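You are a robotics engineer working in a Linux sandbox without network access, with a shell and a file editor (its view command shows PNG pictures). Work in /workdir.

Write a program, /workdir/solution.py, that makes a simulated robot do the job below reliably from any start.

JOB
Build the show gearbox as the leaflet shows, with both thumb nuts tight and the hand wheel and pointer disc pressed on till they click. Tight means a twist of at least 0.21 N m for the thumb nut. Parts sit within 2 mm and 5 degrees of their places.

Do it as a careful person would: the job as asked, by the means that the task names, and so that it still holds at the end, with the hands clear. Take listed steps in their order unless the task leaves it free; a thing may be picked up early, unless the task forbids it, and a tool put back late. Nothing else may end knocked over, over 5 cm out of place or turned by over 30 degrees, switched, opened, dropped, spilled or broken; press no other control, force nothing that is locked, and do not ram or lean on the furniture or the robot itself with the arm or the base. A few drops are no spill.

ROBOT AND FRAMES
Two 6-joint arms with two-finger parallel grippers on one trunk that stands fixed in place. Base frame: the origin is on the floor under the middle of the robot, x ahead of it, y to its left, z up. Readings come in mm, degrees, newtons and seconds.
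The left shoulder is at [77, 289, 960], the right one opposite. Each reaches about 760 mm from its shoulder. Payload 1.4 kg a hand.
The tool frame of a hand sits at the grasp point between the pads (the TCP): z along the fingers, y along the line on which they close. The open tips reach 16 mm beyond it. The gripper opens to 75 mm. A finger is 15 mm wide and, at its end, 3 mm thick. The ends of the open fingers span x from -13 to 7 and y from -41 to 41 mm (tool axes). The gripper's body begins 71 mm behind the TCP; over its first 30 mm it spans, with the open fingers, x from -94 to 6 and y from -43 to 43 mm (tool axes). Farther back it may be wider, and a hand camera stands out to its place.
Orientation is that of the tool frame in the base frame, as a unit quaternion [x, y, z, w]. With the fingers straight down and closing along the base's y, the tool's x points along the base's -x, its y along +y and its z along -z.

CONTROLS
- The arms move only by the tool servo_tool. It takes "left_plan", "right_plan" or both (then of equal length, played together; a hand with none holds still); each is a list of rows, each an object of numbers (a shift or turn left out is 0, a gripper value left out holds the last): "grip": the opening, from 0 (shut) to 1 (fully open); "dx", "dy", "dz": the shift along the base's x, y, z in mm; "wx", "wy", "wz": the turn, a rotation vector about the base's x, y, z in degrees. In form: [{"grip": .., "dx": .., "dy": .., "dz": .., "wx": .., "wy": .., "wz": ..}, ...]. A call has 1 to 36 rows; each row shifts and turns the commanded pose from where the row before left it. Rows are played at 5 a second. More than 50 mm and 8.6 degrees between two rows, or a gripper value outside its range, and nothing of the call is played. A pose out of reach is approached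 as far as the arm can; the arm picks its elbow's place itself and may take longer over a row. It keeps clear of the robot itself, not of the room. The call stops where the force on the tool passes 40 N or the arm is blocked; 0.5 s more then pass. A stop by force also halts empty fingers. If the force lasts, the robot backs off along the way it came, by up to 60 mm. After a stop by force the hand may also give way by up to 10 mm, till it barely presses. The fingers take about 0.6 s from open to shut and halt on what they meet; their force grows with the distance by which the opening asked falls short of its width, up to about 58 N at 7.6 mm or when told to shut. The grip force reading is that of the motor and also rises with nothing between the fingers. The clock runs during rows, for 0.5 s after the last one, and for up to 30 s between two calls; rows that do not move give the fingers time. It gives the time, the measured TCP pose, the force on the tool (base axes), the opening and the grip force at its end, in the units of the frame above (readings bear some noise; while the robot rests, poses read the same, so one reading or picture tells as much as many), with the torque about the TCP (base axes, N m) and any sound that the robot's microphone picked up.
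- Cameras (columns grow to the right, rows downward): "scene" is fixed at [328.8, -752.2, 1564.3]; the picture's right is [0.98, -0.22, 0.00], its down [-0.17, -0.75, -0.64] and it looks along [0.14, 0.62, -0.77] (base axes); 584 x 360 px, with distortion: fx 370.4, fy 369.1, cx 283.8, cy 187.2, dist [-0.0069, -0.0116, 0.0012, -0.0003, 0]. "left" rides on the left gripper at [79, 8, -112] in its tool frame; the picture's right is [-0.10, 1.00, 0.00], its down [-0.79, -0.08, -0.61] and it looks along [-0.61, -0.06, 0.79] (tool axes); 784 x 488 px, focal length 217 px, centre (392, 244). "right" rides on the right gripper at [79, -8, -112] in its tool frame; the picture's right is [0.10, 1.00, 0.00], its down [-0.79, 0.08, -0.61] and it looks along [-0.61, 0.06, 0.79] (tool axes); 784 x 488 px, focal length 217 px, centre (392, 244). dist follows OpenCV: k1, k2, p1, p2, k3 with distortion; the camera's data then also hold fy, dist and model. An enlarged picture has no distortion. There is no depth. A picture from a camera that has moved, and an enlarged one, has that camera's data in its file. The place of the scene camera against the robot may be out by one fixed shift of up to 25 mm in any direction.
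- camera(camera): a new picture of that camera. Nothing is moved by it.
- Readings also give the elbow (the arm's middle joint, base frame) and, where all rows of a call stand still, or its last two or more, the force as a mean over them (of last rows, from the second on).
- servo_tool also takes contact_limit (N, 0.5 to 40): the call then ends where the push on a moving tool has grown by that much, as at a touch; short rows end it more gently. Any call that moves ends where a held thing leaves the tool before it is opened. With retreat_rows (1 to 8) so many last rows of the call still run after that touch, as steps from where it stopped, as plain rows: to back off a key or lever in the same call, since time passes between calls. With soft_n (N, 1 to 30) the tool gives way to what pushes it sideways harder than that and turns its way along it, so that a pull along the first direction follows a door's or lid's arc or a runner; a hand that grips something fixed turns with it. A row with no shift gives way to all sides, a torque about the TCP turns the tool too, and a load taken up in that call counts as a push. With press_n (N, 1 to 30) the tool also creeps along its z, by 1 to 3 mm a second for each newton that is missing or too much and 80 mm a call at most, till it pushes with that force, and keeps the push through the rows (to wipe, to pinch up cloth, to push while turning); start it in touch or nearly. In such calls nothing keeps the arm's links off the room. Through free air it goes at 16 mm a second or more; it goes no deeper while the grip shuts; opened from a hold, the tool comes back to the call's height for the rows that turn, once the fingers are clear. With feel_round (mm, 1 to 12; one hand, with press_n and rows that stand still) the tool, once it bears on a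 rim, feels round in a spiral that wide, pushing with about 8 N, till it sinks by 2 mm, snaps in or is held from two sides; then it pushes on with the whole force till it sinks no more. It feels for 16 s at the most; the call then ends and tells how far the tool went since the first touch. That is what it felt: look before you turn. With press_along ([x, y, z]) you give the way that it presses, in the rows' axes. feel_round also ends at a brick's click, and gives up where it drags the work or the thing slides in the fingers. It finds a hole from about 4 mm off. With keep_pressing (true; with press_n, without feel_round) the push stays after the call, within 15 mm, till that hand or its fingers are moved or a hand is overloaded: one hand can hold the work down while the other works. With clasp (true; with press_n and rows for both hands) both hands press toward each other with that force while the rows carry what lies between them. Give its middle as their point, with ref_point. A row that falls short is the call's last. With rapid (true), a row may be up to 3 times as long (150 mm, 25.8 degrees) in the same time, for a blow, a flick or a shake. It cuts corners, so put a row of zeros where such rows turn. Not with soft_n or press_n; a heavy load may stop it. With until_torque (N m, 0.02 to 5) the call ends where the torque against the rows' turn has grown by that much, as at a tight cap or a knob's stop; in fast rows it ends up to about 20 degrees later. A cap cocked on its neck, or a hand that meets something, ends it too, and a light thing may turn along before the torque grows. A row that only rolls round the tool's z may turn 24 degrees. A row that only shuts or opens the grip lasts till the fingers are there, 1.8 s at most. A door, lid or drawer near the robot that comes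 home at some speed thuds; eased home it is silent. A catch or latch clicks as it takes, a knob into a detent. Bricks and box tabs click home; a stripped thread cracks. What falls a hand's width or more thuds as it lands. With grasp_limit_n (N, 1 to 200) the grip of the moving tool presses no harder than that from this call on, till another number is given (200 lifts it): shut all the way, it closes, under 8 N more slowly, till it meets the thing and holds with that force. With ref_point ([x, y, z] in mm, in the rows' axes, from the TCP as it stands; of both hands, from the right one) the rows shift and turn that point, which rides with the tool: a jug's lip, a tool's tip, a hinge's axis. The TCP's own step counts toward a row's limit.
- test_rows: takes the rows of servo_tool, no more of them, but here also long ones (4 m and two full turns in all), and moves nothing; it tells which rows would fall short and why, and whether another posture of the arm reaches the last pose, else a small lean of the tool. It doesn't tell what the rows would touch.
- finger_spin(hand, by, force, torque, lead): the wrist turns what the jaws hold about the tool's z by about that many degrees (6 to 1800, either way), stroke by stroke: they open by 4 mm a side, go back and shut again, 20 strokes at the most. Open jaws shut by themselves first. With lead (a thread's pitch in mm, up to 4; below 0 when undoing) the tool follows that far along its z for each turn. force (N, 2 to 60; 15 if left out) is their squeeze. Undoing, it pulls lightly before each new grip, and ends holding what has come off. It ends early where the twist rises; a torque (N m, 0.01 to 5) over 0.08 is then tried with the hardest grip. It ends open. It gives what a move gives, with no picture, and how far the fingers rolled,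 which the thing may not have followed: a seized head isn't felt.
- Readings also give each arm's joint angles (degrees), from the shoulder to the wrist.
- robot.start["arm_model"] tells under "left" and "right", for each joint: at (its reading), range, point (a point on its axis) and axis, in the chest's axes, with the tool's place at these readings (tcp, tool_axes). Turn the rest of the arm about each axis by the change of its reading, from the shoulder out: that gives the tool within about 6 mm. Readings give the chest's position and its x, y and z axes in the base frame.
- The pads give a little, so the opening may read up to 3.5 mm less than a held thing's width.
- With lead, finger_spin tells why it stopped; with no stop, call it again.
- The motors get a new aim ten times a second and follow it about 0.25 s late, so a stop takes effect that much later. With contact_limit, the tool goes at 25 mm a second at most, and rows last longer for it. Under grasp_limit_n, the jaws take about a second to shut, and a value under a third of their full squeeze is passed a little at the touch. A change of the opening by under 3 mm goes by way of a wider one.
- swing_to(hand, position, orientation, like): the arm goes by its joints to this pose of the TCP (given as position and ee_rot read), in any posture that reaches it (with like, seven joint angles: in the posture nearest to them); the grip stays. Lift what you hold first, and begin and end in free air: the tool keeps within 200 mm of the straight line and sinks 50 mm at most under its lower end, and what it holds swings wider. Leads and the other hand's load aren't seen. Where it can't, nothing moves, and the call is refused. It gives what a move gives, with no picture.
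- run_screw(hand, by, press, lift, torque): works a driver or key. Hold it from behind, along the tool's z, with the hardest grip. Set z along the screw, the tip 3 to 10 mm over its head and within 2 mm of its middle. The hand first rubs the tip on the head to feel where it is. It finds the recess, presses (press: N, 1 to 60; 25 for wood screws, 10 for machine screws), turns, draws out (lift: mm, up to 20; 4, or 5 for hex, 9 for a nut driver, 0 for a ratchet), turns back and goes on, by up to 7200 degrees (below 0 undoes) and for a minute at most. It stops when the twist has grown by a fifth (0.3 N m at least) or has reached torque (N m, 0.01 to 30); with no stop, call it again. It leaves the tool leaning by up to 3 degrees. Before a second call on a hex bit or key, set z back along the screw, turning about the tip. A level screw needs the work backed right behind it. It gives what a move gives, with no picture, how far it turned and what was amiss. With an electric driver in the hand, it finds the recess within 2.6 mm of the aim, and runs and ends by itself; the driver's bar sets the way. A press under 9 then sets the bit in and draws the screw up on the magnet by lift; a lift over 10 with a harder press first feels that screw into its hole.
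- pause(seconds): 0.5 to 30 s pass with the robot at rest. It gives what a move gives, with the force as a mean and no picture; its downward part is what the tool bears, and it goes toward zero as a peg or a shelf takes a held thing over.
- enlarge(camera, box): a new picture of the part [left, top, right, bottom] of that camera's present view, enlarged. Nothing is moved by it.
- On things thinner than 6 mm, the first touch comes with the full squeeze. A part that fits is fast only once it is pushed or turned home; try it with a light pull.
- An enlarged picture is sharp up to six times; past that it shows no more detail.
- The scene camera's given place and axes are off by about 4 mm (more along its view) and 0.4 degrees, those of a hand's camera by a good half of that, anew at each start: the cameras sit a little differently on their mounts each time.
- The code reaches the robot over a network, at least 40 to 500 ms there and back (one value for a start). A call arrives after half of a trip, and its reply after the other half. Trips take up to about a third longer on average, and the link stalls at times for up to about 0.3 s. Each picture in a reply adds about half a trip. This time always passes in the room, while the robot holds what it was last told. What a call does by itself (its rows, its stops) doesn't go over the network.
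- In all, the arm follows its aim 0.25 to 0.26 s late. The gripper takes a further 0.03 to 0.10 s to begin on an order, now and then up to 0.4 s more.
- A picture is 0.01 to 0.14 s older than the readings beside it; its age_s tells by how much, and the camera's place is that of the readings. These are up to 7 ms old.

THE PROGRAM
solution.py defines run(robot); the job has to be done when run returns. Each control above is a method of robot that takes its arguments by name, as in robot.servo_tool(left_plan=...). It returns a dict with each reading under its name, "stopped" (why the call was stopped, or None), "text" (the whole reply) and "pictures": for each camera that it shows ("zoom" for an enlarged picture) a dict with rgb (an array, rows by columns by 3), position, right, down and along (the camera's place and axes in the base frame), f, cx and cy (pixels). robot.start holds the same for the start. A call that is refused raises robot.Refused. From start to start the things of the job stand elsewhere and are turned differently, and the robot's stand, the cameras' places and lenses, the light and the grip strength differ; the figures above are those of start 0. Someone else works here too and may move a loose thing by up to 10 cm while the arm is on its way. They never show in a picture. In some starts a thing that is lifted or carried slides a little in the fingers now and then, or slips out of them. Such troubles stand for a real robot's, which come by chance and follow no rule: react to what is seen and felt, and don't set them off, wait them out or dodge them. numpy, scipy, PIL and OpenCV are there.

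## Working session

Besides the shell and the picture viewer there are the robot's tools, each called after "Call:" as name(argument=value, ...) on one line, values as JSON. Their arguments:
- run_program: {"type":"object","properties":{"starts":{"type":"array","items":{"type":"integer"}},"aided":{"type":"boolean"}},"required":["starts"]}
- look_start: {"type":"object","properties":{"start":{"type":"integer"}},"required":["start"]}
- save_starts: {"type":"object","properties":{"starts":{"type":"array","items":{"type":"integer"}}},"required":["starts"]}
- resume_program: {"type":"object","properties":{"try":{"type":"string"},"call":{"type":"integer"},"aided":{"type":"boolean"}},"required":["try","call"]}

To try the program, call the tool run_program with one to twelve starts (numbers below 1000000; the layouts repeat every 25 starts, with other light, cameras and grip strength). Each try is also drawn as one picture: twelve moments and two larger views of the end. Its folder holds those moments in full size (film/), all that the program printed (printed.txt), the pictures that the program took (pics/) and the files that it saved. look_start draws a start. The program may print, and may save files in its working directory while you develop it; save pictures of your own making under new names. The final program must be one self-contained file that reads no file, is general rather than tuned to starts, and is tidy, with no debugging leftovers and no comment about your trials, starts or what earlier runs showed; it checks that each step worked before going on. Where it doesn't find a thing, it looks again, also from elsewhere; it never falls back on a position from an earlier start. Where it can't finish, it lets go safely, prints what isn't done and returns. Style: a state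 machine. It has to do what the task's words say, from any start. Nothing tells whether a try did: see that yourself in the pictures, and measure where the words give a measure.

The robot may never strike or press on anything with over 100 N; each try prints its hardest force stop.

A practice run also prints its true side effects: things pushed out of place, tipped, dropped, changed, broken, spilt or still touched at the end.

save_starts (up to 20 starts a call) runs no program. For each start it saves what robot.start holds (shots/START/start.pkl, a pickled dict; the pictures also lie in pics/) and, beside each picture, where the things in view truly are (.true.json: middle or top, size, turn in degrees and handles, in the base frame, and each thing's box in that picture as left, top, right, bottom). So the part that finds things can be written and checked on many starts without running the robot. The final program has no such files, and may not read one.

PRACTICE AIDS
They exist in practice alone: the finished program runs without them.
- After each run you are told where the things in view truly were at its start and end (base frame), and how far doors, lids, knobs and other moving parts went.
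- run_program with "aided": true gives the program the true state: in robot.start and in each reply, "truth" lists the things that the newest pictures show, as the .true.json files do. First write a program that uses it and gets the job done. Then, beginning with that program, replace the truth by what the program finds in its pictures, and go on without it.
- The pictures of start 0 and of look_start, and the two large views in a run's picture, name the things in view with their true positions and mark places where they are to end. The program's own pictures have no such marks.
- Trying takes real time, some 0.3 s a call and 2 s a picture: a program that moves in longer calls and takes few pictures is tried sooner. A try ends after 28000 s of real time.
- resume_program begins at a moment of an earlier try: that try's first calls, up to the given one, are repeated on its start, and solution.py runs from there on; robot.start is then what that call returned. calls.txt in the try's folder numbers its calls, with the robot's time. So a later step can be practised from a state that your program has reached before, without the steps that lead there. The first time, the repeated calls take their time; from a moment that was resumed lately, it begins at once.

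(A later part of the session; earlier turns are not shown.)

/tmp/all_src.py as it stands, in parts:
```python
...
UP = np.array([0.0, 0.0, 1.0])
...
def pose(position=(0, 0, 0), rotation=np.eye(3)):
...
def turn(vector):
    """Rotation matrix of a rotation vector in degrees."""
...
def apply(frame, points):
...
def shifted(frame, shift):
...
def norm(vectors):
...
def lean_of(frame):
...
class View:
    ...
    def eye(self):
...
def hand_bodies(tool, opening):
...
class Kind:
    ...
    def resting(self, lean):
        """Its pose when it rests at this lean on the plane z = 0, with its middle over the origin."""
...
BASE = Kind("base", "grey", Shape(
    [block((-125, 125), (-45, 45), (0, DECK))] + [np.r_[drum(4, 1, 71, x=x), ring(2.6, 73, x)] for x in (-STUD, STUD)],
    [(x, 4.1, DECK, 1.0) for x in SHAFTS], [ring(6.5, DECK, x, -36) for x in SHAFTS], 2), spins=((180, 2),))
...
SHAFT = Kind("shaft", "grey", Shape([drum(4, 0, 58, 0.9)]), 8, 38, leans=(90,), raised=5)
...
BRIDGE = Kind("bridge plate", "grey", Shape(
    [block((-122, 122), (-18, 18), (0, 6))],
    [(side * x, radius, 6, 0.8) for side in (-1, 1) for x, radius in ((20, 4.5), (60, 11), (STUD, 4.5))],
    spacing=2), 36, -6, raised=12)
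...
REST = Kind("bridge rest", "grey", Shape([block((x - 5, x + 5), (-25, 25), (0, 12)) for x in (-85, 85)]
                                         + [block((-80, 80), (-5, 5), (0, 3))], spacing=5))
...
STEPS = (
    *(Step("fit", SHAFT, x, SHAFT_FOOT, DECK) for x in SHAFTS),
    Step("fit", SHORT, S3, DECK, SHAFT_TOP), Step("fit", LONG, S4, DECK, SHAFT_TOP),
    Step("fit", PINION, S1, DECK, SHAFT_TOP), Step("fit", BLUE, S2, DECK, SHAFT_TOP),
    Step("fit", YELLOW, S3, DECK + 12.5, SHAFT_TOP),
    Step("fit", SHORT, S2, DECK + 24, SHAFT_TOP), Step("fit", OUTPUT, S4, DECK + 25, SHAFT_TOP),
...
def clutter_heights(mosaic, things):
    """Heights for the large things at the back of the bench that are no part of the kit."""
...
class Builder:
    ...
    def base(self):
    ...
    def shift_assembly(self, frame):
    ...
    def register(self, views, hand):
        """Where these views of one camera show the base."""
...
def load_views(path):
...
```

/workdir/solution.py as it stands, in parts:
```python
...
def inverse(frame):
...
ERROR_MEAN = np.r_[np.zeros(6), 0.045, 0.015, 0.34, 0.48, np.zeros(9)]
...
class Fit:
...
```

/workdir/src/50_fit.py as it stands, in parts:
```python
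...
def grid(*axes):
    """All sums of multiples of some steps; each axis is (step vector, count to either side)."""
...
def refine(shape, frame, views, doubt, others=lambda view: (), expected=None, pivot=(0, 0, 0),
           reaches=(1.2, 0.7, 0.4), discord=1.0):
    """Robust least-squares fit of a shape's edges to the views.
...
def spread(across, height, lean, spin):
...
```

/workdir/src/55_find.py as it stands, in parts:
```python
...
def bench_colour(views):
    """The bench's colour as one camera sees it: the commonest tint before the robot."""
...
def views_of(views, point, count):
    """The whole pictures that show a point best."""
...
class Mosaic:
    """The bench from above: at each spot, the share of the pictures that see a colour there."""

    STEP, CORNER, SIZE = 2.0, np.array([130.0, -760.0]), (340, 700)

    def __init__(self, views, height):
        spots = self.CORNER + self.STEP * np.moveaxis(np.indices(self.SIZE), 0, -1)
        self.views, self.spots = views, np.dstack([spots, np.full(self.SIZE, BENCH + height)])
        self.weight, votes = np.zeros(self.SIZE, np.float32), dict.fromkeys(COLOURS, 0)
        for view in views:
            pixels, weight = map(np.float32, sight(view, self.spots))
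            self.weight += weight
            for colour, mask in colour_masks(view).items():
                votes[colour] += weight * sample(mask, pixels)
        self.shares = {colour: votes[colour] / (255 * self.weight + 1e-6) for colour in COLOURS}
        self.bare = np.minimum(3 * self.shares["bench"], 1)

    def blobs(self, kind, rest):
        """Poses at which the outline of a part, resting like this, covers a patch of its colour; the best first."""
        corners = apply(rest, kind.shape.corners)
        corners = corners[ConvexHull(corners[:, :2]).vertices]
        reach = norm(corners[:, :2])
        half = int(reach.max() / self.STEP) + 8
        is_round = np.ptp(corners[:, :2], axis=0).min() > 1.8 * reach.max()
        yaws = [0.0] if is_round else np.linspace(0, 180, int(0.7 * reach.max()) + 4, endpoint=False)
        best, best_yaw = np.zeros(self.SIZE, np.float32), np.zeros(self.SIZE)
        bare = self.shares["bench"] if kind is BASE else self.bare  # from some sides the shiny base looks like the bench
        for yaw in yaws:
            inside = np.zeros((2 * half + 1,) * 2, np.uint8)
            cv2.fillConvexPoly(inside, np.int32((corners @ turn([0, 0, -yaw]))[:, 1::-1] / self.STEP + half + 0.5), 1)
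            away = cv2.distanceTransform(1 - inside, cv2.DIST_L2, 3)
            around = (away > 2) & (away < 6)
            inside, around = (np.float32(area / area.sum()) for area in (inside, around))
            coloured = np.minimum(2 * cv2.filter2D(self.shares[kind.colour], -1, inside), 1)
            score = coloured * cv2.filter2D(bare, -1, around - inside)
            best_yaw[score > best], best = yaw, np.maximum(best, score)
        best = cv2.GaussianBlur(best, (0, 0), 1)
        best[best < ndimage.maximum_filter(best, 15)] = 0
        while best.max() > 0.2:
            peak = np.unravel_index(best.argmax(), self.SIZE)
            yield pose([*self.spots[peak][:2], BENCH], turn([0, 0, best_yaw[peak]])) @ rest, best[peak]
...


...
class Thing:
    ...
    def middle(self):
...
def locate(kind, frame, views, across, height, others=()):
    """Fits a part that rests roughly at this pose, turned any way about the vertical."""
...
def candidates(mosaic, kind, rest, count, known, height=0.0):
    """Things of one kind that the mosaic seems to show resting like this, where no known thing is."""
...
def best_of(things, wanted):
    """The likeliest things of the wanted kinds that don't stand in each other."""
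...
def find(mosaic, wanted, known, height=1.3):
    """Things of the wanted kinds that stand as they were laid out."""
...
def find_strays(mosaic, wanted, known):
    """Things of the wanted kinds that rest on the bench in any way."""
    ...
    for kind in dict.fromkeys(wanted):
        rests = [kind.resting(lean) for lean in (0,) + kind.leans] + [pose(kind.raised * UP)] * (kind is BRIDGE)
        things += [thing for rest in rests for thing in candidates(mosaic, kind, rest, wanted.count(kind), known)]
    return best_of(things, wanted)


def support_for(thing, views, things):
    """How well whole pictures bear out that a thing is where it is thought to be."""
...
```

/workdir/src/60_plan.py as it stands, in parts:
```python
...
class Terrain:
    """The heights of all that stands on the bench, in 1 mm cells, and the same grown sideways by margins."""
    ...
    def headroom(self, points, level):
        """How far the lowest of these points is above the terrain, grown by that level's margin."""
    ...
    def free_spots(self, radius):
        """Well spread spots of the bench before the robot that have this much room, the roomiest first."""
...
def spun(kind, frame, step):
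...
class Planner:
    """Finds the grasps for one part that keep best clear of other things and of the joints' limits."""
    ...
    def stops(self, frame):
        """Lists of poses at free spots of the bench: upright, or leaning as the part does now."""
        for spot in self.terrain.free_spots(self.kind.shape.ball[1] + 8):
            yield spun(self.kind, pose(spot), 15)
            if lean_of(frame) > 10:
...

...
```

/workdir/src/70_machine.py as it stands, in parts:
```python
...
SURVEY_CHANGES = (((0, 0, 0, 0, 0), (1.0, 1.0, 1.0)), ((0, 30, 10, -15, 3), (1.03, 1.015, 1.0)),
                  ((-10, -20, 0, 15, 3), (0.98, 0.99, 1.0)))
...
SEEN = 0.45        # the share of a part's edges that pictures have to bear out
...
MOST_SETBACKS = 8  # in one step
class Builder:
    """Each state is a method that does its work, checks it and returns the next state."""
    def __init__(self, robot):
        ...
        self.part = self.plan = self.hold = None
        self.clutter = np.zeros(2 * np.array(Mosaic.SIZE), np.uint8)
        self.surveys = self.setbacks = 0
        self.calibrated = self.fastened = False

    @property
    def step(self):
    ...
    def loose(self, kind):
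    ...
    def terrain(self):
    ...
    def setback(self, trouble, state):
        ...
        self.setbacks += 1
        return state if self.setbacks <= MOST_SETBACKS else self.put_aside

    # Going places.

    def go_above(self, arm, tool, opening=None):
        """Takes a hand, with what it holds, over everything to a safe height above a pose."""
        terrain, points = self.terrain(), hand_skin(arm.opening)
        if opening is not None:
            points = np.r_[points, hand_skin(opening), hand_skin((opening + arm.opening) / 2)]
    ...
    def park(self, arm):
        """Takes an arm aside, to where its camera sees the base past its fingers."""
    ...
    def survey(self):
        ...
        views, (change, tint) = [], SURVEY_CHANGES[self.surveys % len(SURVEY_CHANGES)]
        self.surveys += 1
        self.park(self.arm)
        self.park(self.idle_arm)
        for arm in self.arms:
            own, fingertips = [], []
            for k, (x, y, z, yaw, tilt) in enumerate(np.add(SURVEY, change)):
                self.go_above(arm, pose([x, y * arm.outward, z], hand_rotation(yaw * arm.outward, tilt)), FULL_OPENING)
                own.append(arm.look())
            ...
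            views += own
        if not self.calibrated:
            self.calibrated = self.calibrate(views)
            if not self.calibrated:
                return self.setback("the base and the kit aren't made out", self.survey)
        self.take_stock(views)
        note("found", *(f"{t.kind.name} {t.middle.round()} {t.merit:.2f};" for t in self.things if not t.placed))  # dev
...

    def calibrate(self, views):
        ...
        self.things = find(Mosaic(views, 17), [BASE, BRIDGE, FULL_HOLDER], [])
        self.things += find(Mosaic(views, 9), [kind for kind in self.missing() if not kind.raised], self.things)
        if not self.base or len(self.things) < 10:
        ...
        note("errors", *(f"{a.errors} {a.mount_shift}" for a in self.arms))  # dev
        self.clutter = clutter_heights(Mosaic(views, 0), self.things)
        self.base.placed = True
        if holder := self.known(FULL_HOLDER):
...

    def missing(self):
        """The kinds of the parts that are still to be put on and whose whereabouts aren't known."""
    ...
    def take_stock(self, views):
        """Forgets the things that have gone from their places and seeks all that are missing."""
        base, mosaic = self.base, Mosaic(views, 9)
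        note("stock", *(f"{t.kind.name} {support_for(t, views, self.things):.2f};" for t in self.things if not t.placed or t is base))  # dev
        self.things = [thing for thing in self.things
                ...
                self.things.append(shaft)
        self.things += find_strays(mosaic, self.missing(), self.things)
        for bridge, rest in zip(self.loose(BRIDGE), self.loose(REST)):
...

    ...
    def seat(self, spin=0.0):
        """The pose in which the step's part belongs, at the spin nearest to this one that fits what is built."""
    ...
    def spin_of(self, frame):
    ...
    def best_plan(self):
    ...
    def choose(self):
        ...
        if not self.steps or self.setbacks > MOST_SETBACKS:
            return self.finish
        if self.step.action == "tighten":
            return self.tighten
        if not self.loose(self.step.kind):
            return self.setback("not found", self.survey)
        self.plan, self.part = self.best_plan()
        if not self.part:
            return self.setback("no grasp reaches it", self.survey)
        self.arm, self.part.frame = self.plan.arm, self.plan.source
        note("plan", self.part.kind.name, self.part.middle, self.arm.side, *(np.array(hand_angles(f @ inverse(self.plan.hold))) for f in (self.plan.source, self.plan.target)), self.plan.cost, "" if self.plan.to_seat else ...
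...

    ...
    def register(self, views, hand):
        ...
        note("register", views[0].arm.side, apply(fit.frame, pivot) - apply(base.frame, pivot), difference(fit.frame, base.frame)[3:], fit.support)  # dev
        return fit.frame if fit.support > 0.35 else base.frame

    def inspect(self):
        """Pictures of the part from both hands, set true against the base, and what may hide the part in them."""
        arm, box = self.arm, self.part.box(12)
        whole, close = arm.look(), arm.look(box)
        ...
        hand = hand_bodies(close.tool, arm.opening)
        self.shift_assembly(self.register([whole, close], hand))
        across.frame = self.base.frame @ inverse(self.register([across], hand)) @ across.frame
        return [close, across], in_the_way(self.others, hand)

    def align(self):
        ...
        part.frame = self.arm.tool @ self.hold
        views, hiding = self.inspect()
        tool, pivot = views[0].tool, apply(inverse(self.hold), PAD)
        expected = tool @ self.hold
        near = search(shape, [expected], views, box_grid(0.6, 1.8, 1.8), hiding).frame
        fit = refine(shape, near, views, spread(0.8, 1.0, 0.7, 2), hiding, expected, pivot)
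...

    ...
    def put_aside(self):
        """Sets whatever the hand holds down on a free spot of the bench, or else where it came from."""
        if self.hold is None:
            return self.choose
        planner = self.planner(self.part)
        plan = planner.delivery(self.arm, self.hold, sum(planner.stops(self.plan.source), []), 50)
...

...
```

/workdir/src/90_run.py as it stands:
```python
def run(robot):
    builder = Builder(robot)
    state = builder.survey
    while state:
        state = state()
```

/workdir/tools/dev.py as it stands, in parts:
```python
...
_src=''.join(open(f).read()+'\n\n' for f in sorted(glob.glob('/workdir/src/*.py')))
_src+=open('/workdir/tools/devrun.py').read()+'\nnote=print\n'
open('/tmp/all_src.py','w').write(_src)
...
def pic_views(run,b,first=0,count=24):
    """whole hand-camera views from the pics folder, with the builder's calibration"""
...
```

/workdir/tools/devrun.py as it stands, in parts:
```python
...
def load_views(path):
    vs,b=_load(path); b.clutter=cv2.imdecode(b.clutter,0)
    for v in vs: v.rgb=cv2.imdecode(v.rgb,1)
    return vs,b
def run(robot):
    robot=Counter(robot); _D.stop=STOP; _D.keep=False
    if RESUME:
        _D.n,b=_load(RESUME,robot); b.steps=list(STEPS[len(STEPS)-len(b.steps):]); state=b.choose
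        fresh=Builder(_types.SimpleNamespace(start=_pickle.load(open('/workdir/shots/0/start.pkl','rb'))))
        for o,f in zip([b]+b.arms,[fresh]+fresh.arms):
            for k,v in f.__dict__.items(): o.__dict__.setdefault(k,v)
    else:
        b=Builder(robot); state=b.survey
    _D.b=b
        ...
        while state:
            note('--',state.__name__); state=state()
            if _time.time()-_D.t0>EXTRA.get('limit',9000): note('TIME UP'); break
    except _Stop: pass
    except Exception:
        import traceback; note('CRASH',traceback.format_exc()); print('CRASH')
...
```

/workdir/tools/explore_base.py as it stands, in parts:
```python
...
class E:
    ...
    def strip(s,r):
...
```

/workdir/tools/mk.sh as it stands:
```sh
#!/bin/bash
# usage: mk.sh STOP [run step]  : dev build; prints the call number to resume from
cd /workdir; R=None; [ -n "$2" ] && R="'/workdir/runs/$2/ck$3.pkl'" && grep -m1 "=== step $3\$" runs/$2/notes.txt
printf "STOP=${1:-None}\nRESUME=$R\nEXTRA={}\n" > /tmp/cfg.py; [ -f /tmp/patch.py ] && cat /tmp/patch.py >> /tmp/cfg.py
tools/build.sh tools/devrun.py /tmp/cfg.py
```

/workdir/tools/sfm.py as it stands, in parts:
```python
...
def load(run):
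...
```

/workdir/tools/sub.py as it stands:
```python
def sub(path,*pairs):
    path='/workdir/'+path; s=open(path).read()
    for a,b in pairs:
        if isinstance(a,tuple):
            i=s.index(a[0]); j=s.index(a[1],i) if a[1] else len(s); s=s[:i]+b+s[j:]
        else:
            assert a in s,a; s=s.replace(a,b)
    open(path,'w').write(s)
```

View /workdir/view/a.png

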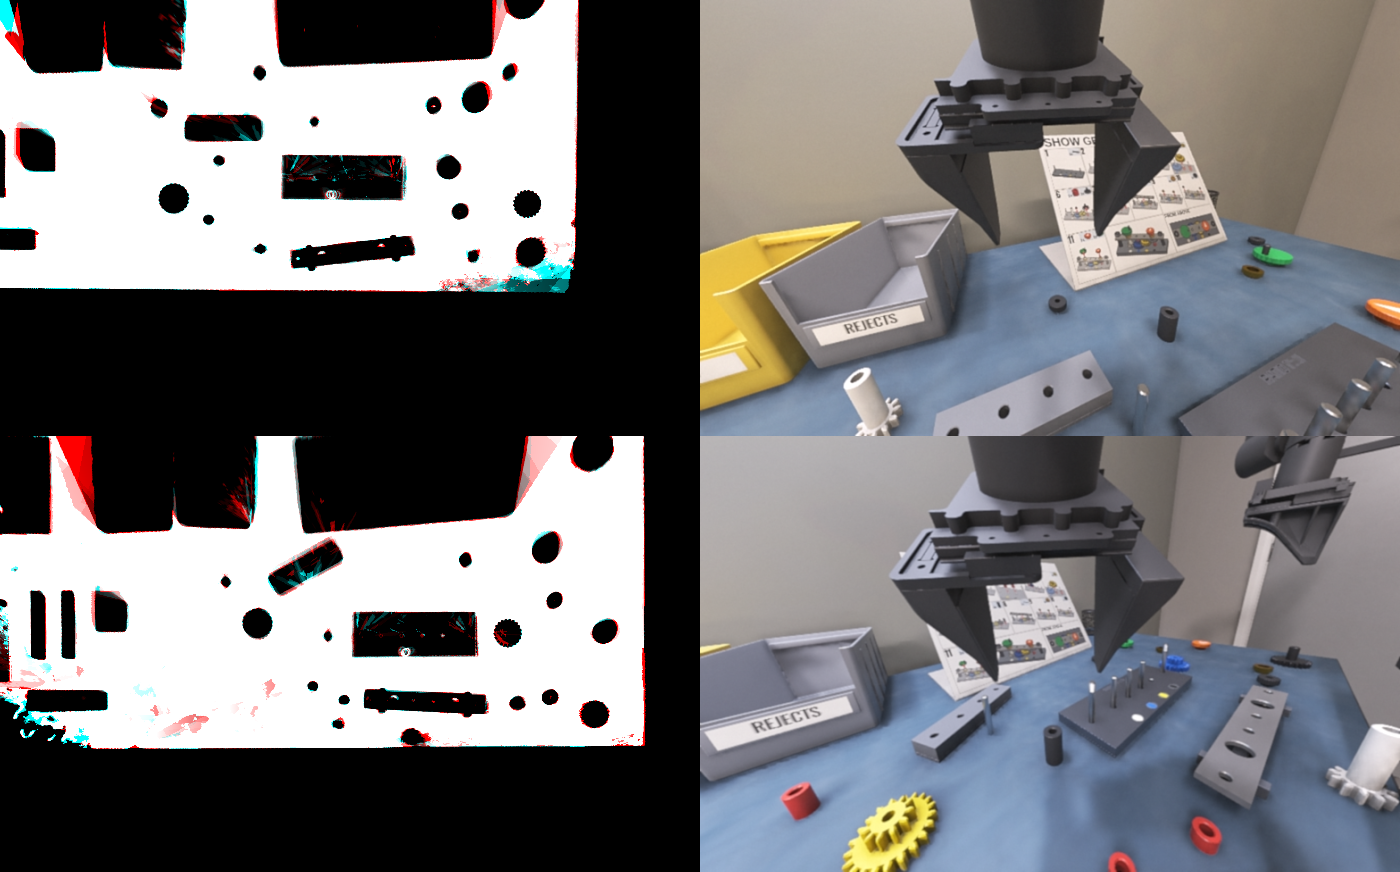

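```bash
cd /workdir && cat > /tmp/e.py <<'EOF'
exec(open('/workdir/tools/sub.py').read())
sub('src/55_find.py',
('''    """The bench from above: at each spot, the share of the pictures that see a colour there."""
''','''    """The bench from above: at each spot, the share of the pictures that see a colour there.

    Patches count for more where the bench was bare before, as only a part that has strayed can be there.
    '''+'"""\n'),
("    def __init__(self, views, height):\n        spots = self.CORNER","    def __init__(self, views, height, bare_before=0.0):\n        spots = self.CORNER"),
("""        self.bare = np.minimum(3 * self.shares["bench"], 1)
""","""        self.bare, self.bare_before = np.minimum(3 * self.shares["bench"], 1), bare_before
"""),
("        best = cv2.GaussianBlur(best, (0, 0), 1)\n        best[best < ndimage.maximum_filter(best, 15)] = 0\n",
 "        best = cv2.GaussianBlur(best, (0, 0), 1)\n        best *= (best == ndimage.maximum_filter(best, 15)) * (1 + self.bare_before)\n"),
(("        rests = [kind.resting(lean)","    return best_of(things, wanted)\n\n\ndef support_for"),'''        rests = [(mosaic, kind.resting(lean)) for lean in (0,) + kind.leans]
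        if kind is BRIDGE:
            rests.append((mosaic, pose(kind.raised * UP)))
        if kind is SHAFT:  # standing, it mirrors the bench and only its top shows
            rests[0] = Mosaic(mosaic.views, kind.shape.height - 2, mosaic.bare_before), pose()
        things += [thing for seen, rest in rests for thing in candidates(seen, kind, rest, wanted.count(kind), known)]
'''))
sub('src/70_machine.py',
("        self.clutter = np.zeros(2 * np.array(Mosaic.SIZE), np.uint8)\n","        self.clutter, self.bare_at_first = np.zeros(2 * np.array(Mosaic.SIZE), np.uint8), 0.0\n"),
("        self.things += find(Mosaic(views, 9), [kind","        mosaic = Mosaic(views, 9)\n        self.things += find(mosaic, [kind"),
("        self.clutter = clutter_heights(Mosaic(views, 0), self.things)\n","        self.clutter, self.bare_at_first = clutter_heights(Mosaic(views, 0), self.things), mosaic.bare\n"),
("self.base, Mosaic(views, 9)\n","self.base, Mosaic(views, 9, self.bare_at_first)\n"),
("find_strays(mosaic, self.missing(), self.things)","find_strays(mosaic, self.missing(), [thing for thing in self.things if thing.kind is not REST])"),
("""            return self.setback("no grasp reaches it", self.survey)
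""","""            self.things = [thing for thing in self.things if thing not in self.loose(self.step.kind)]
            return self.setback("no grasp reaches it", self.survey)
"""))
EOF
python3 /tmp/e.py
cat > tools/restock.py <<'EOF'
"""restock.py RUN svNNNN ... : redo take_stock for the step's kind and plan"""
exec(open('/workdir/tools/dev.py').read())
C=[]
def note(*a):
    if a[0]=='  candidate': C.append(f'{a[2].round()} {a[3]:.0f} {a[4]:.2f};')
for arg in sys.argv[1:]:
    run,sv=arg.split('/'); C.clear()
    v0,_=load_views(sorted(glob.glob(f'runs/{run}/sv*.pkl'))[0]); vs,b=load_views(f'runs/{run}/{sv}.pkl')
    for V in (v0,vs):
        for a in {v.arm for v in V}: a.bench_colour=bench_colour([v for v in V if v.arm is a])*(SURVEY_CHANGES[1][1] if V is vs else 1)
    b.steps=list(STEPS[len(STEPS)-len(b.steps):]); b.bare_at_first=Mosaic(v0,9).bare; old=b.loose(b.step.kind)
    b.things=[t for t in b.things if t not in old]; t0=time.time(); b.take_stock(vs)
    print(arg,b.step.kind.name,'old',*[t.middle.round() for t in old],'new',*[f'{t.middle.round()} {lean_of(t.frame):.0f}' for t in b.loose(b.step.kind)],'|',*C[:3],f'{time.time()-t0:.0f}s',end=' ')
    if b.loose(b.step.kind): p,_=b.best_plan(); print('cost',round(p.cost,1),p.to_seat,end='')
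    print(flush=True)
EOF
for r in runs/022_* runs/021_*; do grep -B3 -A0 " found " $r/notes.txt | grep " found " | sed 's/^\[\([0-9]*\) .*/\1/' | tail -n +2 | head -3 | while read n; do printf "%s/sv%04d\n" ${r#runs/} $n; done; done > /tmp/list.txt; wc -l /tmp/list.txt
export OMP_NUM_THREADS=1; (timeout 560 python3 tools/restock.py $(sed -n '1~2p' /tmp/list.txt) > /tmp/a.txt 2>&1 &  timeout 560 python3 tools/restock.py $(sed -n '2~2p' /tmp/list.txt) > /tmp/b.txt 2>&1; wait); sort /tmp/a.txt /tmp/b.txt | cut -c1-330
```

```text
37 /tmp/list.txt
021_start13/sv0558 bush old [ 318. -457.  747.] new [ 318. -457.  747.] 0 | [ 318. -457.  747.] 0 1.51; [ 321. -459.  747.] 179 1.22; [618. 463. 754.] 91 0.68; 7s cost 2.9 True
021_start14/sv0432 short spacer old [463. 286. 746.] new [463. 286. 746.] 0 | [463. 286. 746.] 0 1.51; [461. 286. 747.] 90 1.25; [562. 489. 748.] 90 0.63; 4s cost 5.9 True
021_start15/sv0453 pillar old [ 434. -260.  759.] [ 322. -404.  759.] new [ 322. -404.  759.] 0 [ 805. -466.  750.] 90 | [ 322. -404.  759.] 0 1.54; [ 805. -466.  750.] 90 0.91; [ 817. -479.  759.] 0 0.84; 11s cost 3.0 True
021_start16/sv0355 yellow double gear old [392. 237. 752.] new [392. 237. 752.] 0 | [392. 237. 752.] 0 1.61; 10s cost 2.7 True
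021_start16/sv0478 short spacer old [524. -43. 746.] new [524. -44. 748.] 90 | [524. -44. 748.] 90 1.23; 4s cost 30.0 False
021_start16/sv0528 short spacer old [524. -43. 746.] new [524. -43. 747.] 90 | [524. -43. 747.] 90 1.58; [524. -43. 746.] 0 1.15; 4s cost 26.1 False
021_start4/sv0345 blue double gear old [ 376. -512.  751.] new [ 376. -512.  751.] 0 | [ 376. -512.  751.] 0 1.46; 7s cost 3.4 True
022_start100/sv0234 short spacer old [696. 109. 747.] [ 520. -115.  746.] new [ 520. -115.  746.] 0 [697. 109. 746.] 0 | [ 520. -115.  746.] 0 1.54; [ 519. -116.  748.] 90 1.22; [697. 109. 746.] 0 1.17; 6s cost 3.5 True
022_start100/sv0357 input pinion old [ 806. -508.  753.] new [548. -25. 753.] 99 | [548. -25. 753.] 99 1.08; [ 806. -508.  753.] 98 0.81; [750. 498. 753.] 99 0.74; 19s cost inf True
022_start100/sv0407 input pinion old [ 806. -508.  753.] new [546. -24. 753.] 98 | [546. -24. 753.] 98 1.16; [ 789. -515.  753.] 99 0.76; [ 799. -499.  753.] 99 0.70; 19s cost 55.2 False
022_start101/sv0428 output gear old [ 517. -566.  759.] new [ 517. -566.  759.] 0 | [ 517. -566.  759.] 0 1.07; [ 810. -558.  758.] 127 0.85; 16s cost 3.8 True
022_start101/sv0524 pillar old [ 424. -460.  759.] [371. -82. 759.] new [ 423. -461.  759.] 0 [371. -82. 759.] 0 | [ 423. -461.  759.] 0 1.45; [371. -82. 759.] 0 1.12; [529. 552. 749.] 90 0.89; 11s cost 2.4 True
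022_start101/sv0705 bush old [ 520. -160.  746.] new [ 520. -160.  746.] 0 | [ 520. -160.  746.] 0 1.15; [ 521. -163.  747.] 180 0.90; 5s cost 3.2 True
022_start102/sv0277 short spacer old [639. 257. 746.] [ 604. -115.  746.] new [639. 257. 746.] 0 [ 604. -115.  746.] 0 | [639. 257. 746.] 0 1.17; [ 604. -115.  746.] 0 1.16; [ 602. -115.  747.] 90 0.94; 5s cost 5.3 True
022_start102/sv0375 long spacer old [612. -77. 748.] new [612. -77. 748.] 89 | [612. -77. 748.] 89 1.48; 5s cost 25.4 False
022_start102/sv0837 thumb nut old [382. -63. 748.] new [382. -63. 748.] 0 | [382. -63. 748.] 0 1.21; [ 811. -449.  747.] 180 0.92; [ 804. -466.  754.] 90 0.88; 12s cost 2.4 True
022_start103/sv0235 shaft old [551. 212. 774.] [693.  48. 745.] new [551. 212. 774.] 0 [506. 109. 769.] 0 | [506. 109. 769.] 0 1.06; [446. 635. 744.] 90 0.90; [ 784. -415.  744.] 90 0.79; 14s cost 2.6 True
022_start103/sv0316 shaft old [693.  48. 745.] new [506. 110. 769.] 0 | [506. 110. 769.] 0 1.23; [693.  50. 745.] 90 0.94; [446. 635. 744.] 90 0.88; 13s cost 3.3 True
022_start103/sv0366 shaft old [693.  48. 745.] new [506. 111. 769.] 0 | [506. 111. 769.] 0 1.23; [694.  34. 745.] 90 0.95; [ 707. -308.  744.] 90 0.90; 12s cost 3.3 True
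022_start105/sv0231 shaft old [625. 177. 744.] new [497.  19. 769.] 0 | [497.  19. 769.] 0 1.32; [625. 177. 744.] 90 0.82; [ 753. -562.  744.] 90 0.77; 12s cost 2.7 True
022_start105/sv0281 shaft old [625. 177. 744.] new [632. -35. 745.] 90 | [632. -35. 745.] 90 1.01; [464. 493. 744.] 90 0.75; [394. 497. 744.] 90 0.69; 9s cost inf True
022_start105/sv0331 shaft old [625. 177. 744.] new [497.  19. 769.] 0 | [497.  19. 769.] 0 1.27; [625. 175. 744.] 90 0.80; [651. 539. 744.] 90 0.78; 13s cost 2.7 True
022_start108/sv0414 output gear old [ 332. -304.  759.] new [ 332. -304.  759.] 0 | [ 332. -304.  759.] 0 1.49; [ 811. -401.  758.] 127 0.91; 14s cost 2.6 True
022_start108/sv0535 pillar old [ 525. -148.  759.] new [ 525. -148.  759.] 0 | [ 525. -148.  759.] 0 1.47; [ 807. -415.  750.] 90 0.87; [ 816. -373.  750.] 90 0.81; 11s cost 3.7 True
022_start108/sv0631 bridge plate old [729. -98. 742.] new [344.  46. 755.] 1 | [344.  46. 755.] 1 1.19; [729. -98. 742.] 3 0.73; [722.  76. 742.] 1 0.70; 9s cost 3.7 True
022_start109/sv0352 input pinion old [ 517. -128.  772.] new [ 517. -128.  772.] 0 | [ 517. -128.  772.] 0 1.35; 15s cost 3.7 True
022_start109/sv0450 blue double gear old [ 515. -263.  751.] new [ 515. -263.  751.] 180 | [ 515. -263.  751.] 180 0.93; 7s cost inf True
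022_start109/sv0500 blue double gear old [ 515. -263.  751.] new [ 515. -263.  752.] 179 | [ 515. -263.  752.] 179 0.98; [ 514. -264.  752.] 0 0.96; 7s cost inf True
022_start110/sv0660 thumb nut old [ 524. -261.  747.] new [ 524. -261.  747.] 1 | [ 524. -261.  747.] 1 1.18; [ 523. -262.  753.] 89 0.83; [ 527. -266.  747.] 180 0.76; 11s cost 2.4 True
022_start110/sv0749 hand wheel old [ 501. -341.  760.] new [ 501. -341.  760.] 1 | [ 501. -341.  760.] 1 1.45; 2s cost 2.1 True
022_start110/sv0846 pointer disc old [ 370. -352.  749.] new [ 370. -352.  749.] 1 | [ 370. -352.  749.] 1 1.46; 2s cost 1.9 True
022_start113/sv0377 yellow double gear old [484. -49. 752.] new [484. -49. 752.] 0 | [484. -49. 752.] 0 1.33; 10s cost 2.7 True
022_start113/sv0742 thumb nut old [ 488. -152.  747.] new [ 488. -152.  747.] 0 | [ 488. -152.  747.] 0 1.57; [ 491. -155.  748.] 179 1.19; [250. 587. 754.] 91 0.75; 12s cost 2.4 True
022_start113/sv0865 pointer disc old [ 392. -324.  750.] new [ 392. -324.  750.] 1 | [ 392. -324.  750.] 1 1.66; 2s cost 1.9 True
022_start116/sv0314 blue double gear old [ 494. -308.  752.] new [ 494. -308.  752.] 0 | [ 494. -308.  752.] 0 1.41; [ 484. -309.  751.] 179 1.16; 7s cost 3.6 True
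022_start116/sv0442 short spacer old new | 3s 
022_start116/sv0492 short spacer old new | 3s 
```

```bash
cd /workdir && python3 - <<'EOF'
import glob,re,numpy as np
A=[];B=[]
for f in glob.glob('runs/02[12]_*/notes.txt'):
    L=[l for l in open(f) if '] register' in l]
    v=[float(l.split()[-1]) for l in L]; A+=v[0::2]; B+=v[1::2]
A=np.array(A);B=np.array(B)
print(len(A),np.quantile(A,[0,.01,.05,.5]),np.quantile(B,[0,.01,.05,.5]),np.quantile(np.maximum(A,B),[0,.01,.05,.5]))
for k in ('hover','verify','in hand'):
    v=[float(l.split()[-1]) for f in glob.glob('runs/02[12]_*/notes.txt') for l in open(f) if '] '+k in l]; print(k,len(v),np.sort(v)[:25])
EOF
cat > /tmp/t.py <<'EOF'
exec(open('/workdir/tools/dev.py').read())
R=[]
def note(*a): R.append(round(float(a[-1]),2))
rng=np.random.default_rng(0); out=[]
for f in rng.choice(glob.glob('runs/021_*/in*.pkl'),60):
    vs,b=load_views(f); b.steps=list(STEPS[len(STEPS)-len(b.steps):]); d=turn(rng.uniform(0,360)*UP)@[rng.uniform(10,100),0,0]
    b.shift_assembly(shifted(b.base.frame,d)); hand=hand_bodies(vs[1].tool,b.arm.opening); R.clear()
    b.register(vs[:2],hand); b.register(vs[2:],hand); out.append(R[:])
out=np.array(out); print(np.quantile(out,[.5,.9,1],axis=0),np.sort(out.max(1))[-8:],np.sort(out.min(1))[-8:])
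EOF
python3 /tmp/t.py
```

```text
648 [0.     0.6047 0.68   0.81  ] [0.59 0.64 0.66 0.74] [0.63   0.6747 0.72   0.82  ]
hover 343 [0.   0.   0.   0.03 0.04 0.11 0.14 0.53 0.58 0.63 0.64 0.67 0.68 0.68
 0.68 0.69 0.69 0.69 0.69 0.69 0.7  0.7  0.7  0.7  0.7 ]
verify 329 [0.33 0.66 0.71 0.71 0.72 0.72 0.73 0.73 0.74 0.74 0.74 0.75 0.75 0.75
 0.75 0.75 0.75 0.75 0.76 0.76 0.76 0.76 0.76 0.77 0.77]
in hand 319 [0.67 0.68 0.69 0.7  0.7  0.7  0.71 0.72 0.72 0.72 0.73 0.73 0.73 0.73
 0.73 0.74 0.74 0.74 0.74 0.74 0.74 0.75 0.75 0.75 0.75]
[[0.14 0.17]
 [0.42 0.35]
 [0.68 0.51]] [0.42 0.42 0.45 0.5  0.51 0.59 0.61 0.68] [0.26 0.27 0.32 0.39 0.4  0.4  0.42 0.5 ]
```

```bash
cd /workdir && ls shots shots/0 shots/0/pics; python3 -c "
import json,glob
S={}
for f in glob.glob('shots/*/pics/*.true.json'):
    d=json.load(open(f)); d=d if isinstance(d,list) else d.get('things',d)
    for t in d: S[t['name']]=t
for k,t in S.items(): print(k,list(t.keys())[1:],t.get('size'))
" | cut -c1-200; grep -h "not where it was" runs/0{19,21,22}_*/notes.txt | cut -c1-100
```

```text
shots:
0
1
10
11
2
3
4
5
6
7
8
9

shots/0:
pics
start.pkl

shots/0/pics:
000_left.json
000_left.png
000_left.true.json
000_right.json
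000_right.png
000_right.true.json
000_scene.json
000_scene.png
000_scene.true.json
steel shaft ['centre', 'size', 'yaw', 'tilt', 'foot_top_z', 'box'] [8.0, 8.0, 58.0]
input pinion ['centre', 'size', 'yaw', 'tilt', 'foot_top_z', 'box'] [31.0, 32.0, 64.0]
double gear ['centre', 'size', 'yaw', 'tilt', 'foot_top_z', 'box'] [57.0, 57.0, 24.0]
output gear ['centre', 'size', 'yaw', 'tilt', 'foot_top_z', 'box'] [57.0, 57.0, 39.0]
short spacer ['centre', 'size', 'yaw', 'tilt', 'foot_top_z', 'box'] [16.0, 15.0, 12.0]
long spacer ['centre', 'size', 'yaw', 'tilt', 'foot_top_z', 'box'] [16.0, 15.0, 25.0]
bridge plate ['centre', 'size', 'yaw', 'tilt', 'foot_top_z', 'box'] [244.0, 36.0, 6.0]
pillar ['centre', 'size', 'yaw', 'tilt', 'foot_top_z', 'box'] [20.0, 19.0, 38.0]
flanged bush ['centre', 'size', 'yaw', 'tilt', 'foot_top_z'] [28.0, 28.0, 14.0]
[216 603s] SETBACK long spacer not where it was
[503 1144s] SETBACK bush not where it was
[482 1150s] SETBACK bush not where it was
[507 1348s] SETBACK bush not where it was
[381 1046s] SETBACK short spacer not where it was
[402 1055s] SETBACK pillar not where it was
[304 946s] SETBACK yellow double gear not where it was
[294 865s] SETBACK blue double gear not where it was
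[861 2454s] SETBACK hand wheel not where it was
[262 762s] SETBACK blue double gear not where it was
```

```bash
cd /workdir && cat > /tmp/e.py <<'EOF'
exec(open('/workdir/tools/sub.py').read())
sub('src/70_machine.py',
("        self.calibrated = self.fastened = False\n","        self.calibrated = self.fastened = self.in_doubt = False\n"),
("""        return state if self.setbacks <= MOST_SETBACKS else self.put_aside
""","""        return state if self.setbacks <= MOST_SETBACKS else self.put_aside

    def fault(self, error):
        \"\"\"After a refused call or a fit that has no solution: empties the hand and begins the step again.\"\"\"
        if not self.steps or self.setbacks > 2 * MOST_SETBACKS:
            return self.report
        return self.setback(error, self.put_aside)
"""),
("        self.surveys += 1\n","        self.surveys, self.in_doubt = self.surveys + 1, False\n"),
("""            if not self.calibrated:
                return self.setback("the base""","""            if not self.calibrated:
                self.things = []
                for arm in self.arms:
                    arm.errors = ERROR_MEAN
                return self.setback("the base"""),
("""            return self.finish
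        if self.step.action == "tighten":
""","""            return self.finish
        if self.in_doubt:
            return self.survey
        if self.step.action == "tighten":
"""),
("        return fit.frame if fit.support > 0.35 else base.frame\n","        return fit if fit.support > 0.8 * SEEN else Fit(base.frame)\n"),
('''        """Pictures of the part from both hands, set true against the base, and what may hide the part in them."""
''','''        """Pictures of the part from both hands, set true against the base, and what may hide the part in them."""
'''),
(("        self.shift_assembly(self.register([whole, close], hand))","        return [close, across]"),
"""        near = self.register([whole, close], hand)
        self.shift_assembly(near.frame)
        far = self.register([across], hand)
        across.frame = near.frame @ inverse(far.frame) @ across.frame
        self.in_doubt |= max(near.support, far.support) < SEEN
"""),
("""        views, hiding = self.inspect()
        tool, pivot""","""        views, hiding = self.inspect()
        if self.in_doubt:
            return self.setback("the base isn't where it was", self.put_aside)
        tool, pivot"""),
("""        if self.hold is None:
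            return self.choose
        planner""","""        self.in_doubt = True
        if self.hold is None:
            return self.choose
        planner"""),
("""        self.park(self.idle_arm)
        left = ""","""        self.park(self.idle_arm)
        return self.report

    def report(self):
        left = """))
open('/workdir/src/90_run.py','w').write('''def run(robot):
    builder = Builder(robot)
    state = builder.survey
    while state:
        try:
            state = state()
        except (robot.Refused, ValueError) as error:
            state = builder.fault(error)
''')
sub('tools/devrun.py',("note('--',state.__name__); state=state()\n","""note('--',state.__name__)
            try: state=state()
            except (robot.Refused,ValueError) as e: note('FAULT',__import__('traceback').format_exc()); state=b.fault(e)
"""))
EOF
python3 /tmp/e.py
cat > tools/final.sh <<'EOF'
#!/bin/bash
# tidy build: src/*.py without the dev lines -> solution.py (or $1)
cd /workdir; python3 - "${1:-solution.py}" <<'PY'
import sys,glob,ast,builtins
parts=[''.join(l for l in open(f) if not l.rstrip().endswith('# dev')).rstrip('\n') for f in sorted(glob.glob('src/*.py'))]
s='\n\n\n'.join(parts)+'\n'; open(sys.argv[1],'w').write(s); t=ast.parse(s)
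loads={n.id for n in ast.walk(t) if isinstance(n,ast.Name) and isinstance(n.ctx,ast.Load)}; attrs={n.attr for n in ast.walk(t) if isinstance(n,ast.Attribute) and isinstance(n.ctx,ast.Load)}
stores={n.id for n in ast.walk(t) if isinstance(n,ast.Name) and isinstance(n.ctx,ast.Store)}|{n.name for n in ast.walk(t) if isinstance(n,(ast.FunctionDef,ast.ClassDef,ast.ExceptHandler))}|{(a.asname or a.name) for n in ast.walk(t) if isinstance(n,(ast.Import,ast.ImportFrom)) for a in n.names}|{n.arg for n in ast.walk(t) if isinstance(n,ast.arg)}
print('undefined',loads-stores-set(dir(builtins))); print('unused',stores-loads-attrs,{n.attr for n in ast.walk(t) if isinstance(n,ast.Attribute) and isinstance(n.ctx,ast.Store)}-attrs)
for f in ast.walk(t):
    if isinstance(f,ast.FunctionDef):
        N=[n for n in ast.walk(f) if isinstance(n,ast.Name)]; u=({n.id for n in N if isinstance(n.ctx,ast.Store)}|{a.arg for a in f.args.args})-{n.id for n in N if isinstance(n.ctx,ast.Load)}-{'_','self'}
        if u: print('unused local',f.name,u)
L=s.splitlines(); print(len(L),'lines')
for k,l in enumerate(L):
    if len(l)>120: print('long',k+1,len(l),l.strip())
PY
EOF
chmod +x tools/final.sh; tools/final.sh /tmp/final.py
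```

```text
undefined set()
unused {'_', '__lt__', '__init__'} set()
1901 lines
long 868 121 return grid(*((step * axis, int(np.ceil(reach / step))) for axis, reach in zip(np.eye(3), (across, across, height))))
long 1025 121 bare = self.shares["bench"] if kind is BASE else self.bare  # from some sides the shiny base looks like the bench
long 1124 124 return refine(thing.kind.shape, thing.frame, views_of(views, thing.middle, 8), spread(0.7, 0.4, 0.3, 2), hiding).support
long 1211 121 return max((margin for level, margin in enumerate(self.MARGINS) if self.headroom(points, level) > 0), default=-1)
long 1346 121 foot = np.r_[apply(frame, self.kind.shape.middle)[:2], apply(frame, self.kind.shape.corners)[:, 2].min()]
long 1541 122 self.shift_assembly(max(spun(BASE, found.frame, 180), key=lambda frame: frame[:3, 0] @ base.frame[:3, 0]))
long 1555 121 fit = locate(self.step.kind, shifted(seat, half * UP), views_of(views, seat[:3, 3], 8), 1, half, self.things)
long 1610 122 return Planner(self.arms, part.kind, Terrain([thing for thing in self.things if thing is not part], self.clutter))
long 1833 122 """Turns the held nut on slowly, toward the end of the stroke; True once it has stood twice against this twist."""
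```

```bash
cd /workdir && cat > /tmp/e.py <<'EOF'
exec(open('/workdir/tools/sub.py').read())
sub('src/50_fit.py',("    return grid(*((step * axis, int(np.ceil(reach / step))) for axis, reach in zip(np.eye(3), (across, across, height))))",
"    return grid(*zip(step * np.eye(3), np.int32(np.ceil(np.array([across, across, height]) / step))))"))
sub('src/55_find.py',("  # from some sides the shiny base looks like the bench","  # from some sides the base has the bench's tint"),
("    return refine(thing.kind.shape, thing.frame, views_of(views, thing.middle, 8), spread(0.7, 0.4, 0.3, 2), hiding).support",
"    views = views_of(views, thing.middle, 8)\n    return refine(thing.kind.shape, thing.frame, views, spread(0.7, 0.4, 0.3, 2), hiding).support"))
sub('src/60_plan.py',("        return max((margin for level, margin in enumerate(self.MARGINS) if self.headroom(points, level) > 0), default=-1)",
"        return max([-1] + [margin for level, margin in enumerate(self.MARGINS) if self.headroom(points, level) > 0])"),
("""                foot = np.r_[apply(frame, self.kind.shape.middle)[:2], apply(frame, self.kind.shape.corners)[:, 2].min()]
""",""),
("""        for spot in self.terrain.free_spots(self.kind.shape.ball[1] + 8):
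""","""        shape = self.kind.shape
        foot = np.r_[apply(frame, shape.middle)[:2], apply(frame, shape.corners)[:, 2].min()]
        for spot in self.terrain.free_spots(shape.ball[1] + 8):
"""))
sub('src/70_machine.py',("self.shift_assembly(max(spun(BASE, found.frame, 180), key=lambda frame: frame[:3, 0] @ base.frame[:3, 0]))","self.shift_assembly(min(spun(BASE, found.frame, 180), key=lambda frame: abs(self.spin_of(frame))))"),
("""            fit = locate(self.step.kind, shifted(seat, half * UP), views_of(views, seat[:3, 3], 8), 1, half, self.things)
""","""            views = views_of(views, seat[:3, 3], 8)
            fit = locate(self.step.kind, shifted(seat, half * UP), views, 1, half, self.things)
"""),
("        return Planner(self.arms, part.kind, Terrain([thing for thing in self.things if thing is not part], self.clutter))",
"        others = [thing for thing in self.things if thing is not part]\n        return Planner(self.arms, part.kind, Terrain(others, self.clutter))"),
("Turns the held nut on slowly, toward the end of the stroke; True once it has stood twice against this twist.","Turns the held nut on slowly toward the stroke's end; True once it has stood twice against this twist."))
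EOF
python3 /tmp/e.py; tools/final.sh /tmp/final.py
cat > /tmp/t.py <<'EOF'
exec(open('/workdir/tools/dev.py').read())
note=lambda *a:0; sketch=keep_views=lambda *a:0
run=sys.argv[1]
vs,b=load_views(sorted(glob.glob(f'runs/{run}/sv*.pkl'))[0]); old=b.things; b.steps=list(STEPS)
for a in b.arms: a.errors=ERROR_MEAN
V=pic_views(run,b)
for a in b.arms: a.bench_colour=bench_colour([v for v in V if v.arm is a])*SURVEY_CHANGES[0][1]
print(b.calibrate(V)); b.take_stock(V); print(b.missing(),len(b.things),max(min(norm(t.middle-o.middle) for o in old if o.kind is t.kind) for t in b.things),min(t.merit for t in b.things if t.merit))
EOF
export OMP_NUM_THREADS=1; python3 /tmp/t.py 022_start103 & python3 /tmp/t.py 022_start105; wait; python3 tools/replay.py 'runs/021_start4/in02*.pkl' 2>&1 | tail -4 | cut -c1-200
echo "EXTRA={'limit':7500}" > /tmp/patch.py; tools/mk.sh
```

```text
undefined set()
unused {'_', '__lt__', '__init__'} set()
1905 lines
True
[] 23 0.5541936030093302 1.016025235033215
True
[] 23 1.445009854745873 1.062868283095522
  File "/workdir/tools/replay.py", line 14, in <module>
    show(np.hstack([overlay(v,last[1],1,last[2](v)) for v in last[0]]))
                                                             ^^^^
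NameError: name 'last' is not defined. Did you mean: 'list'?
2016 solution.py
```

```bash
cd /workdir && cat tools/replay.py; ls runs/021_start4/in02*; sed -i 's/    vs,b=_load(path); b.clutter/    vs,b=_load(path); b.in_doubt=False; b.clutter/' tools/devrun.py; python3 tools/replay.py '021_start4/in02*.pkl' 2>&1 | tail -12 | cut -c1-200; tools/mk.sh
```

```text
"""replay align/verify offline: replay.py glob"""
exec(open('/workdir/tools/dev.py').read())
keep_views=lambda *a:None
def sketch(name,views,items,hiding): 
    global last; last=(views,items,hiding)
L=[]; note=lambda *a:L.append(a)
for f in sorted(sum((glob.glob('/workdir/runs/'+g) for g in sys.argv[1:]),[])):
    vs,b=load_views(f); L.clear()
    if len(vs)==2:
        vs[1].frame=vs[1].arm.camera_frame(vs[1],vs[1].arm.errors); vs=[vs[0]]+vs
    Arm.look=lambda s,*a,**k: vs.pop(0)
    (b.align if b.hold is not None else b.verify)()
    print(f[-25:-4].split('start')[-1],b.part.kind.name[:6],*(re.sub(' +',' ',' '.join(str(round(x,2) if isinstance(x,float) else x) for x in (l[2:3]+l[4:] if l[0]=='register' else l[1:])))+' |' for l in L))
show(np.hstack([overlay(v,last[1],1,last[2](v)) for v in last[0]]))
runs/021_start4/in0210.pkl
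runs/021_start4/in0228.pkl
runs/021_start4/in0244.pkl
runs/021_start4/in0260.pkl
runs/021_start4/in0274.pkl
runs/021_start4/in0291.pkl
4/in0210 short  [ 0.45 0.89 -0.62] 0.73 | [ 0.5 2.04 -1.52] 0.73 | [-0.37 -0.11 0.08 -0.16 0.41 -0.18] 0.73 slid [-0.37 -0.11 0.08 -0.16 0.41 -0.18] 0.73 |
4/in0228 short  [-0.11 0.31 0. ] 0.83 | [ 0.22 2.01 -1.33] 0.76 | [ 0.12 -0.01 0.13 -0.01 0.05 -0.28] 0.96 |
4/in0244 long s [-0.5 -0.35 0.28] 0.79 | [ 0.56 2.28 -1.67] 0.76 | [-0.03 0.04 0.39 -0.15 0.42 0.05] 0.89 slid [-0.03 0.04 0.39 -0.15 0.42 0.05] 0.89 |
4/in0260 long s [0.18 0.38 0.06] 0.78 | [ 0.33 2.11 -1.74] 0.72 | [ 0.27 -0.07 0.18 -0.04 0.1 -0.18] 0.97 |
4/in0274 input  [ 1.81 -0.81 0.44] 0.84 | [-1.2 -0.41 -0.29] 0.76 | [-0.11 0.15 -0.22 0.12 0.26 0.33] 0.89 slid [-0.11 0.15 -0.22 0.12 0.26 0.33] 0.89 |
4/in0291 input  [ 0.33 0.77 -0.32] 0.79 | [-1.66 -0.98 0.01] 0.76 | [ 0.01 -0.32 0.22 -0.07 -0.14 -0.04] 0.92 |
2016 solution.py
```

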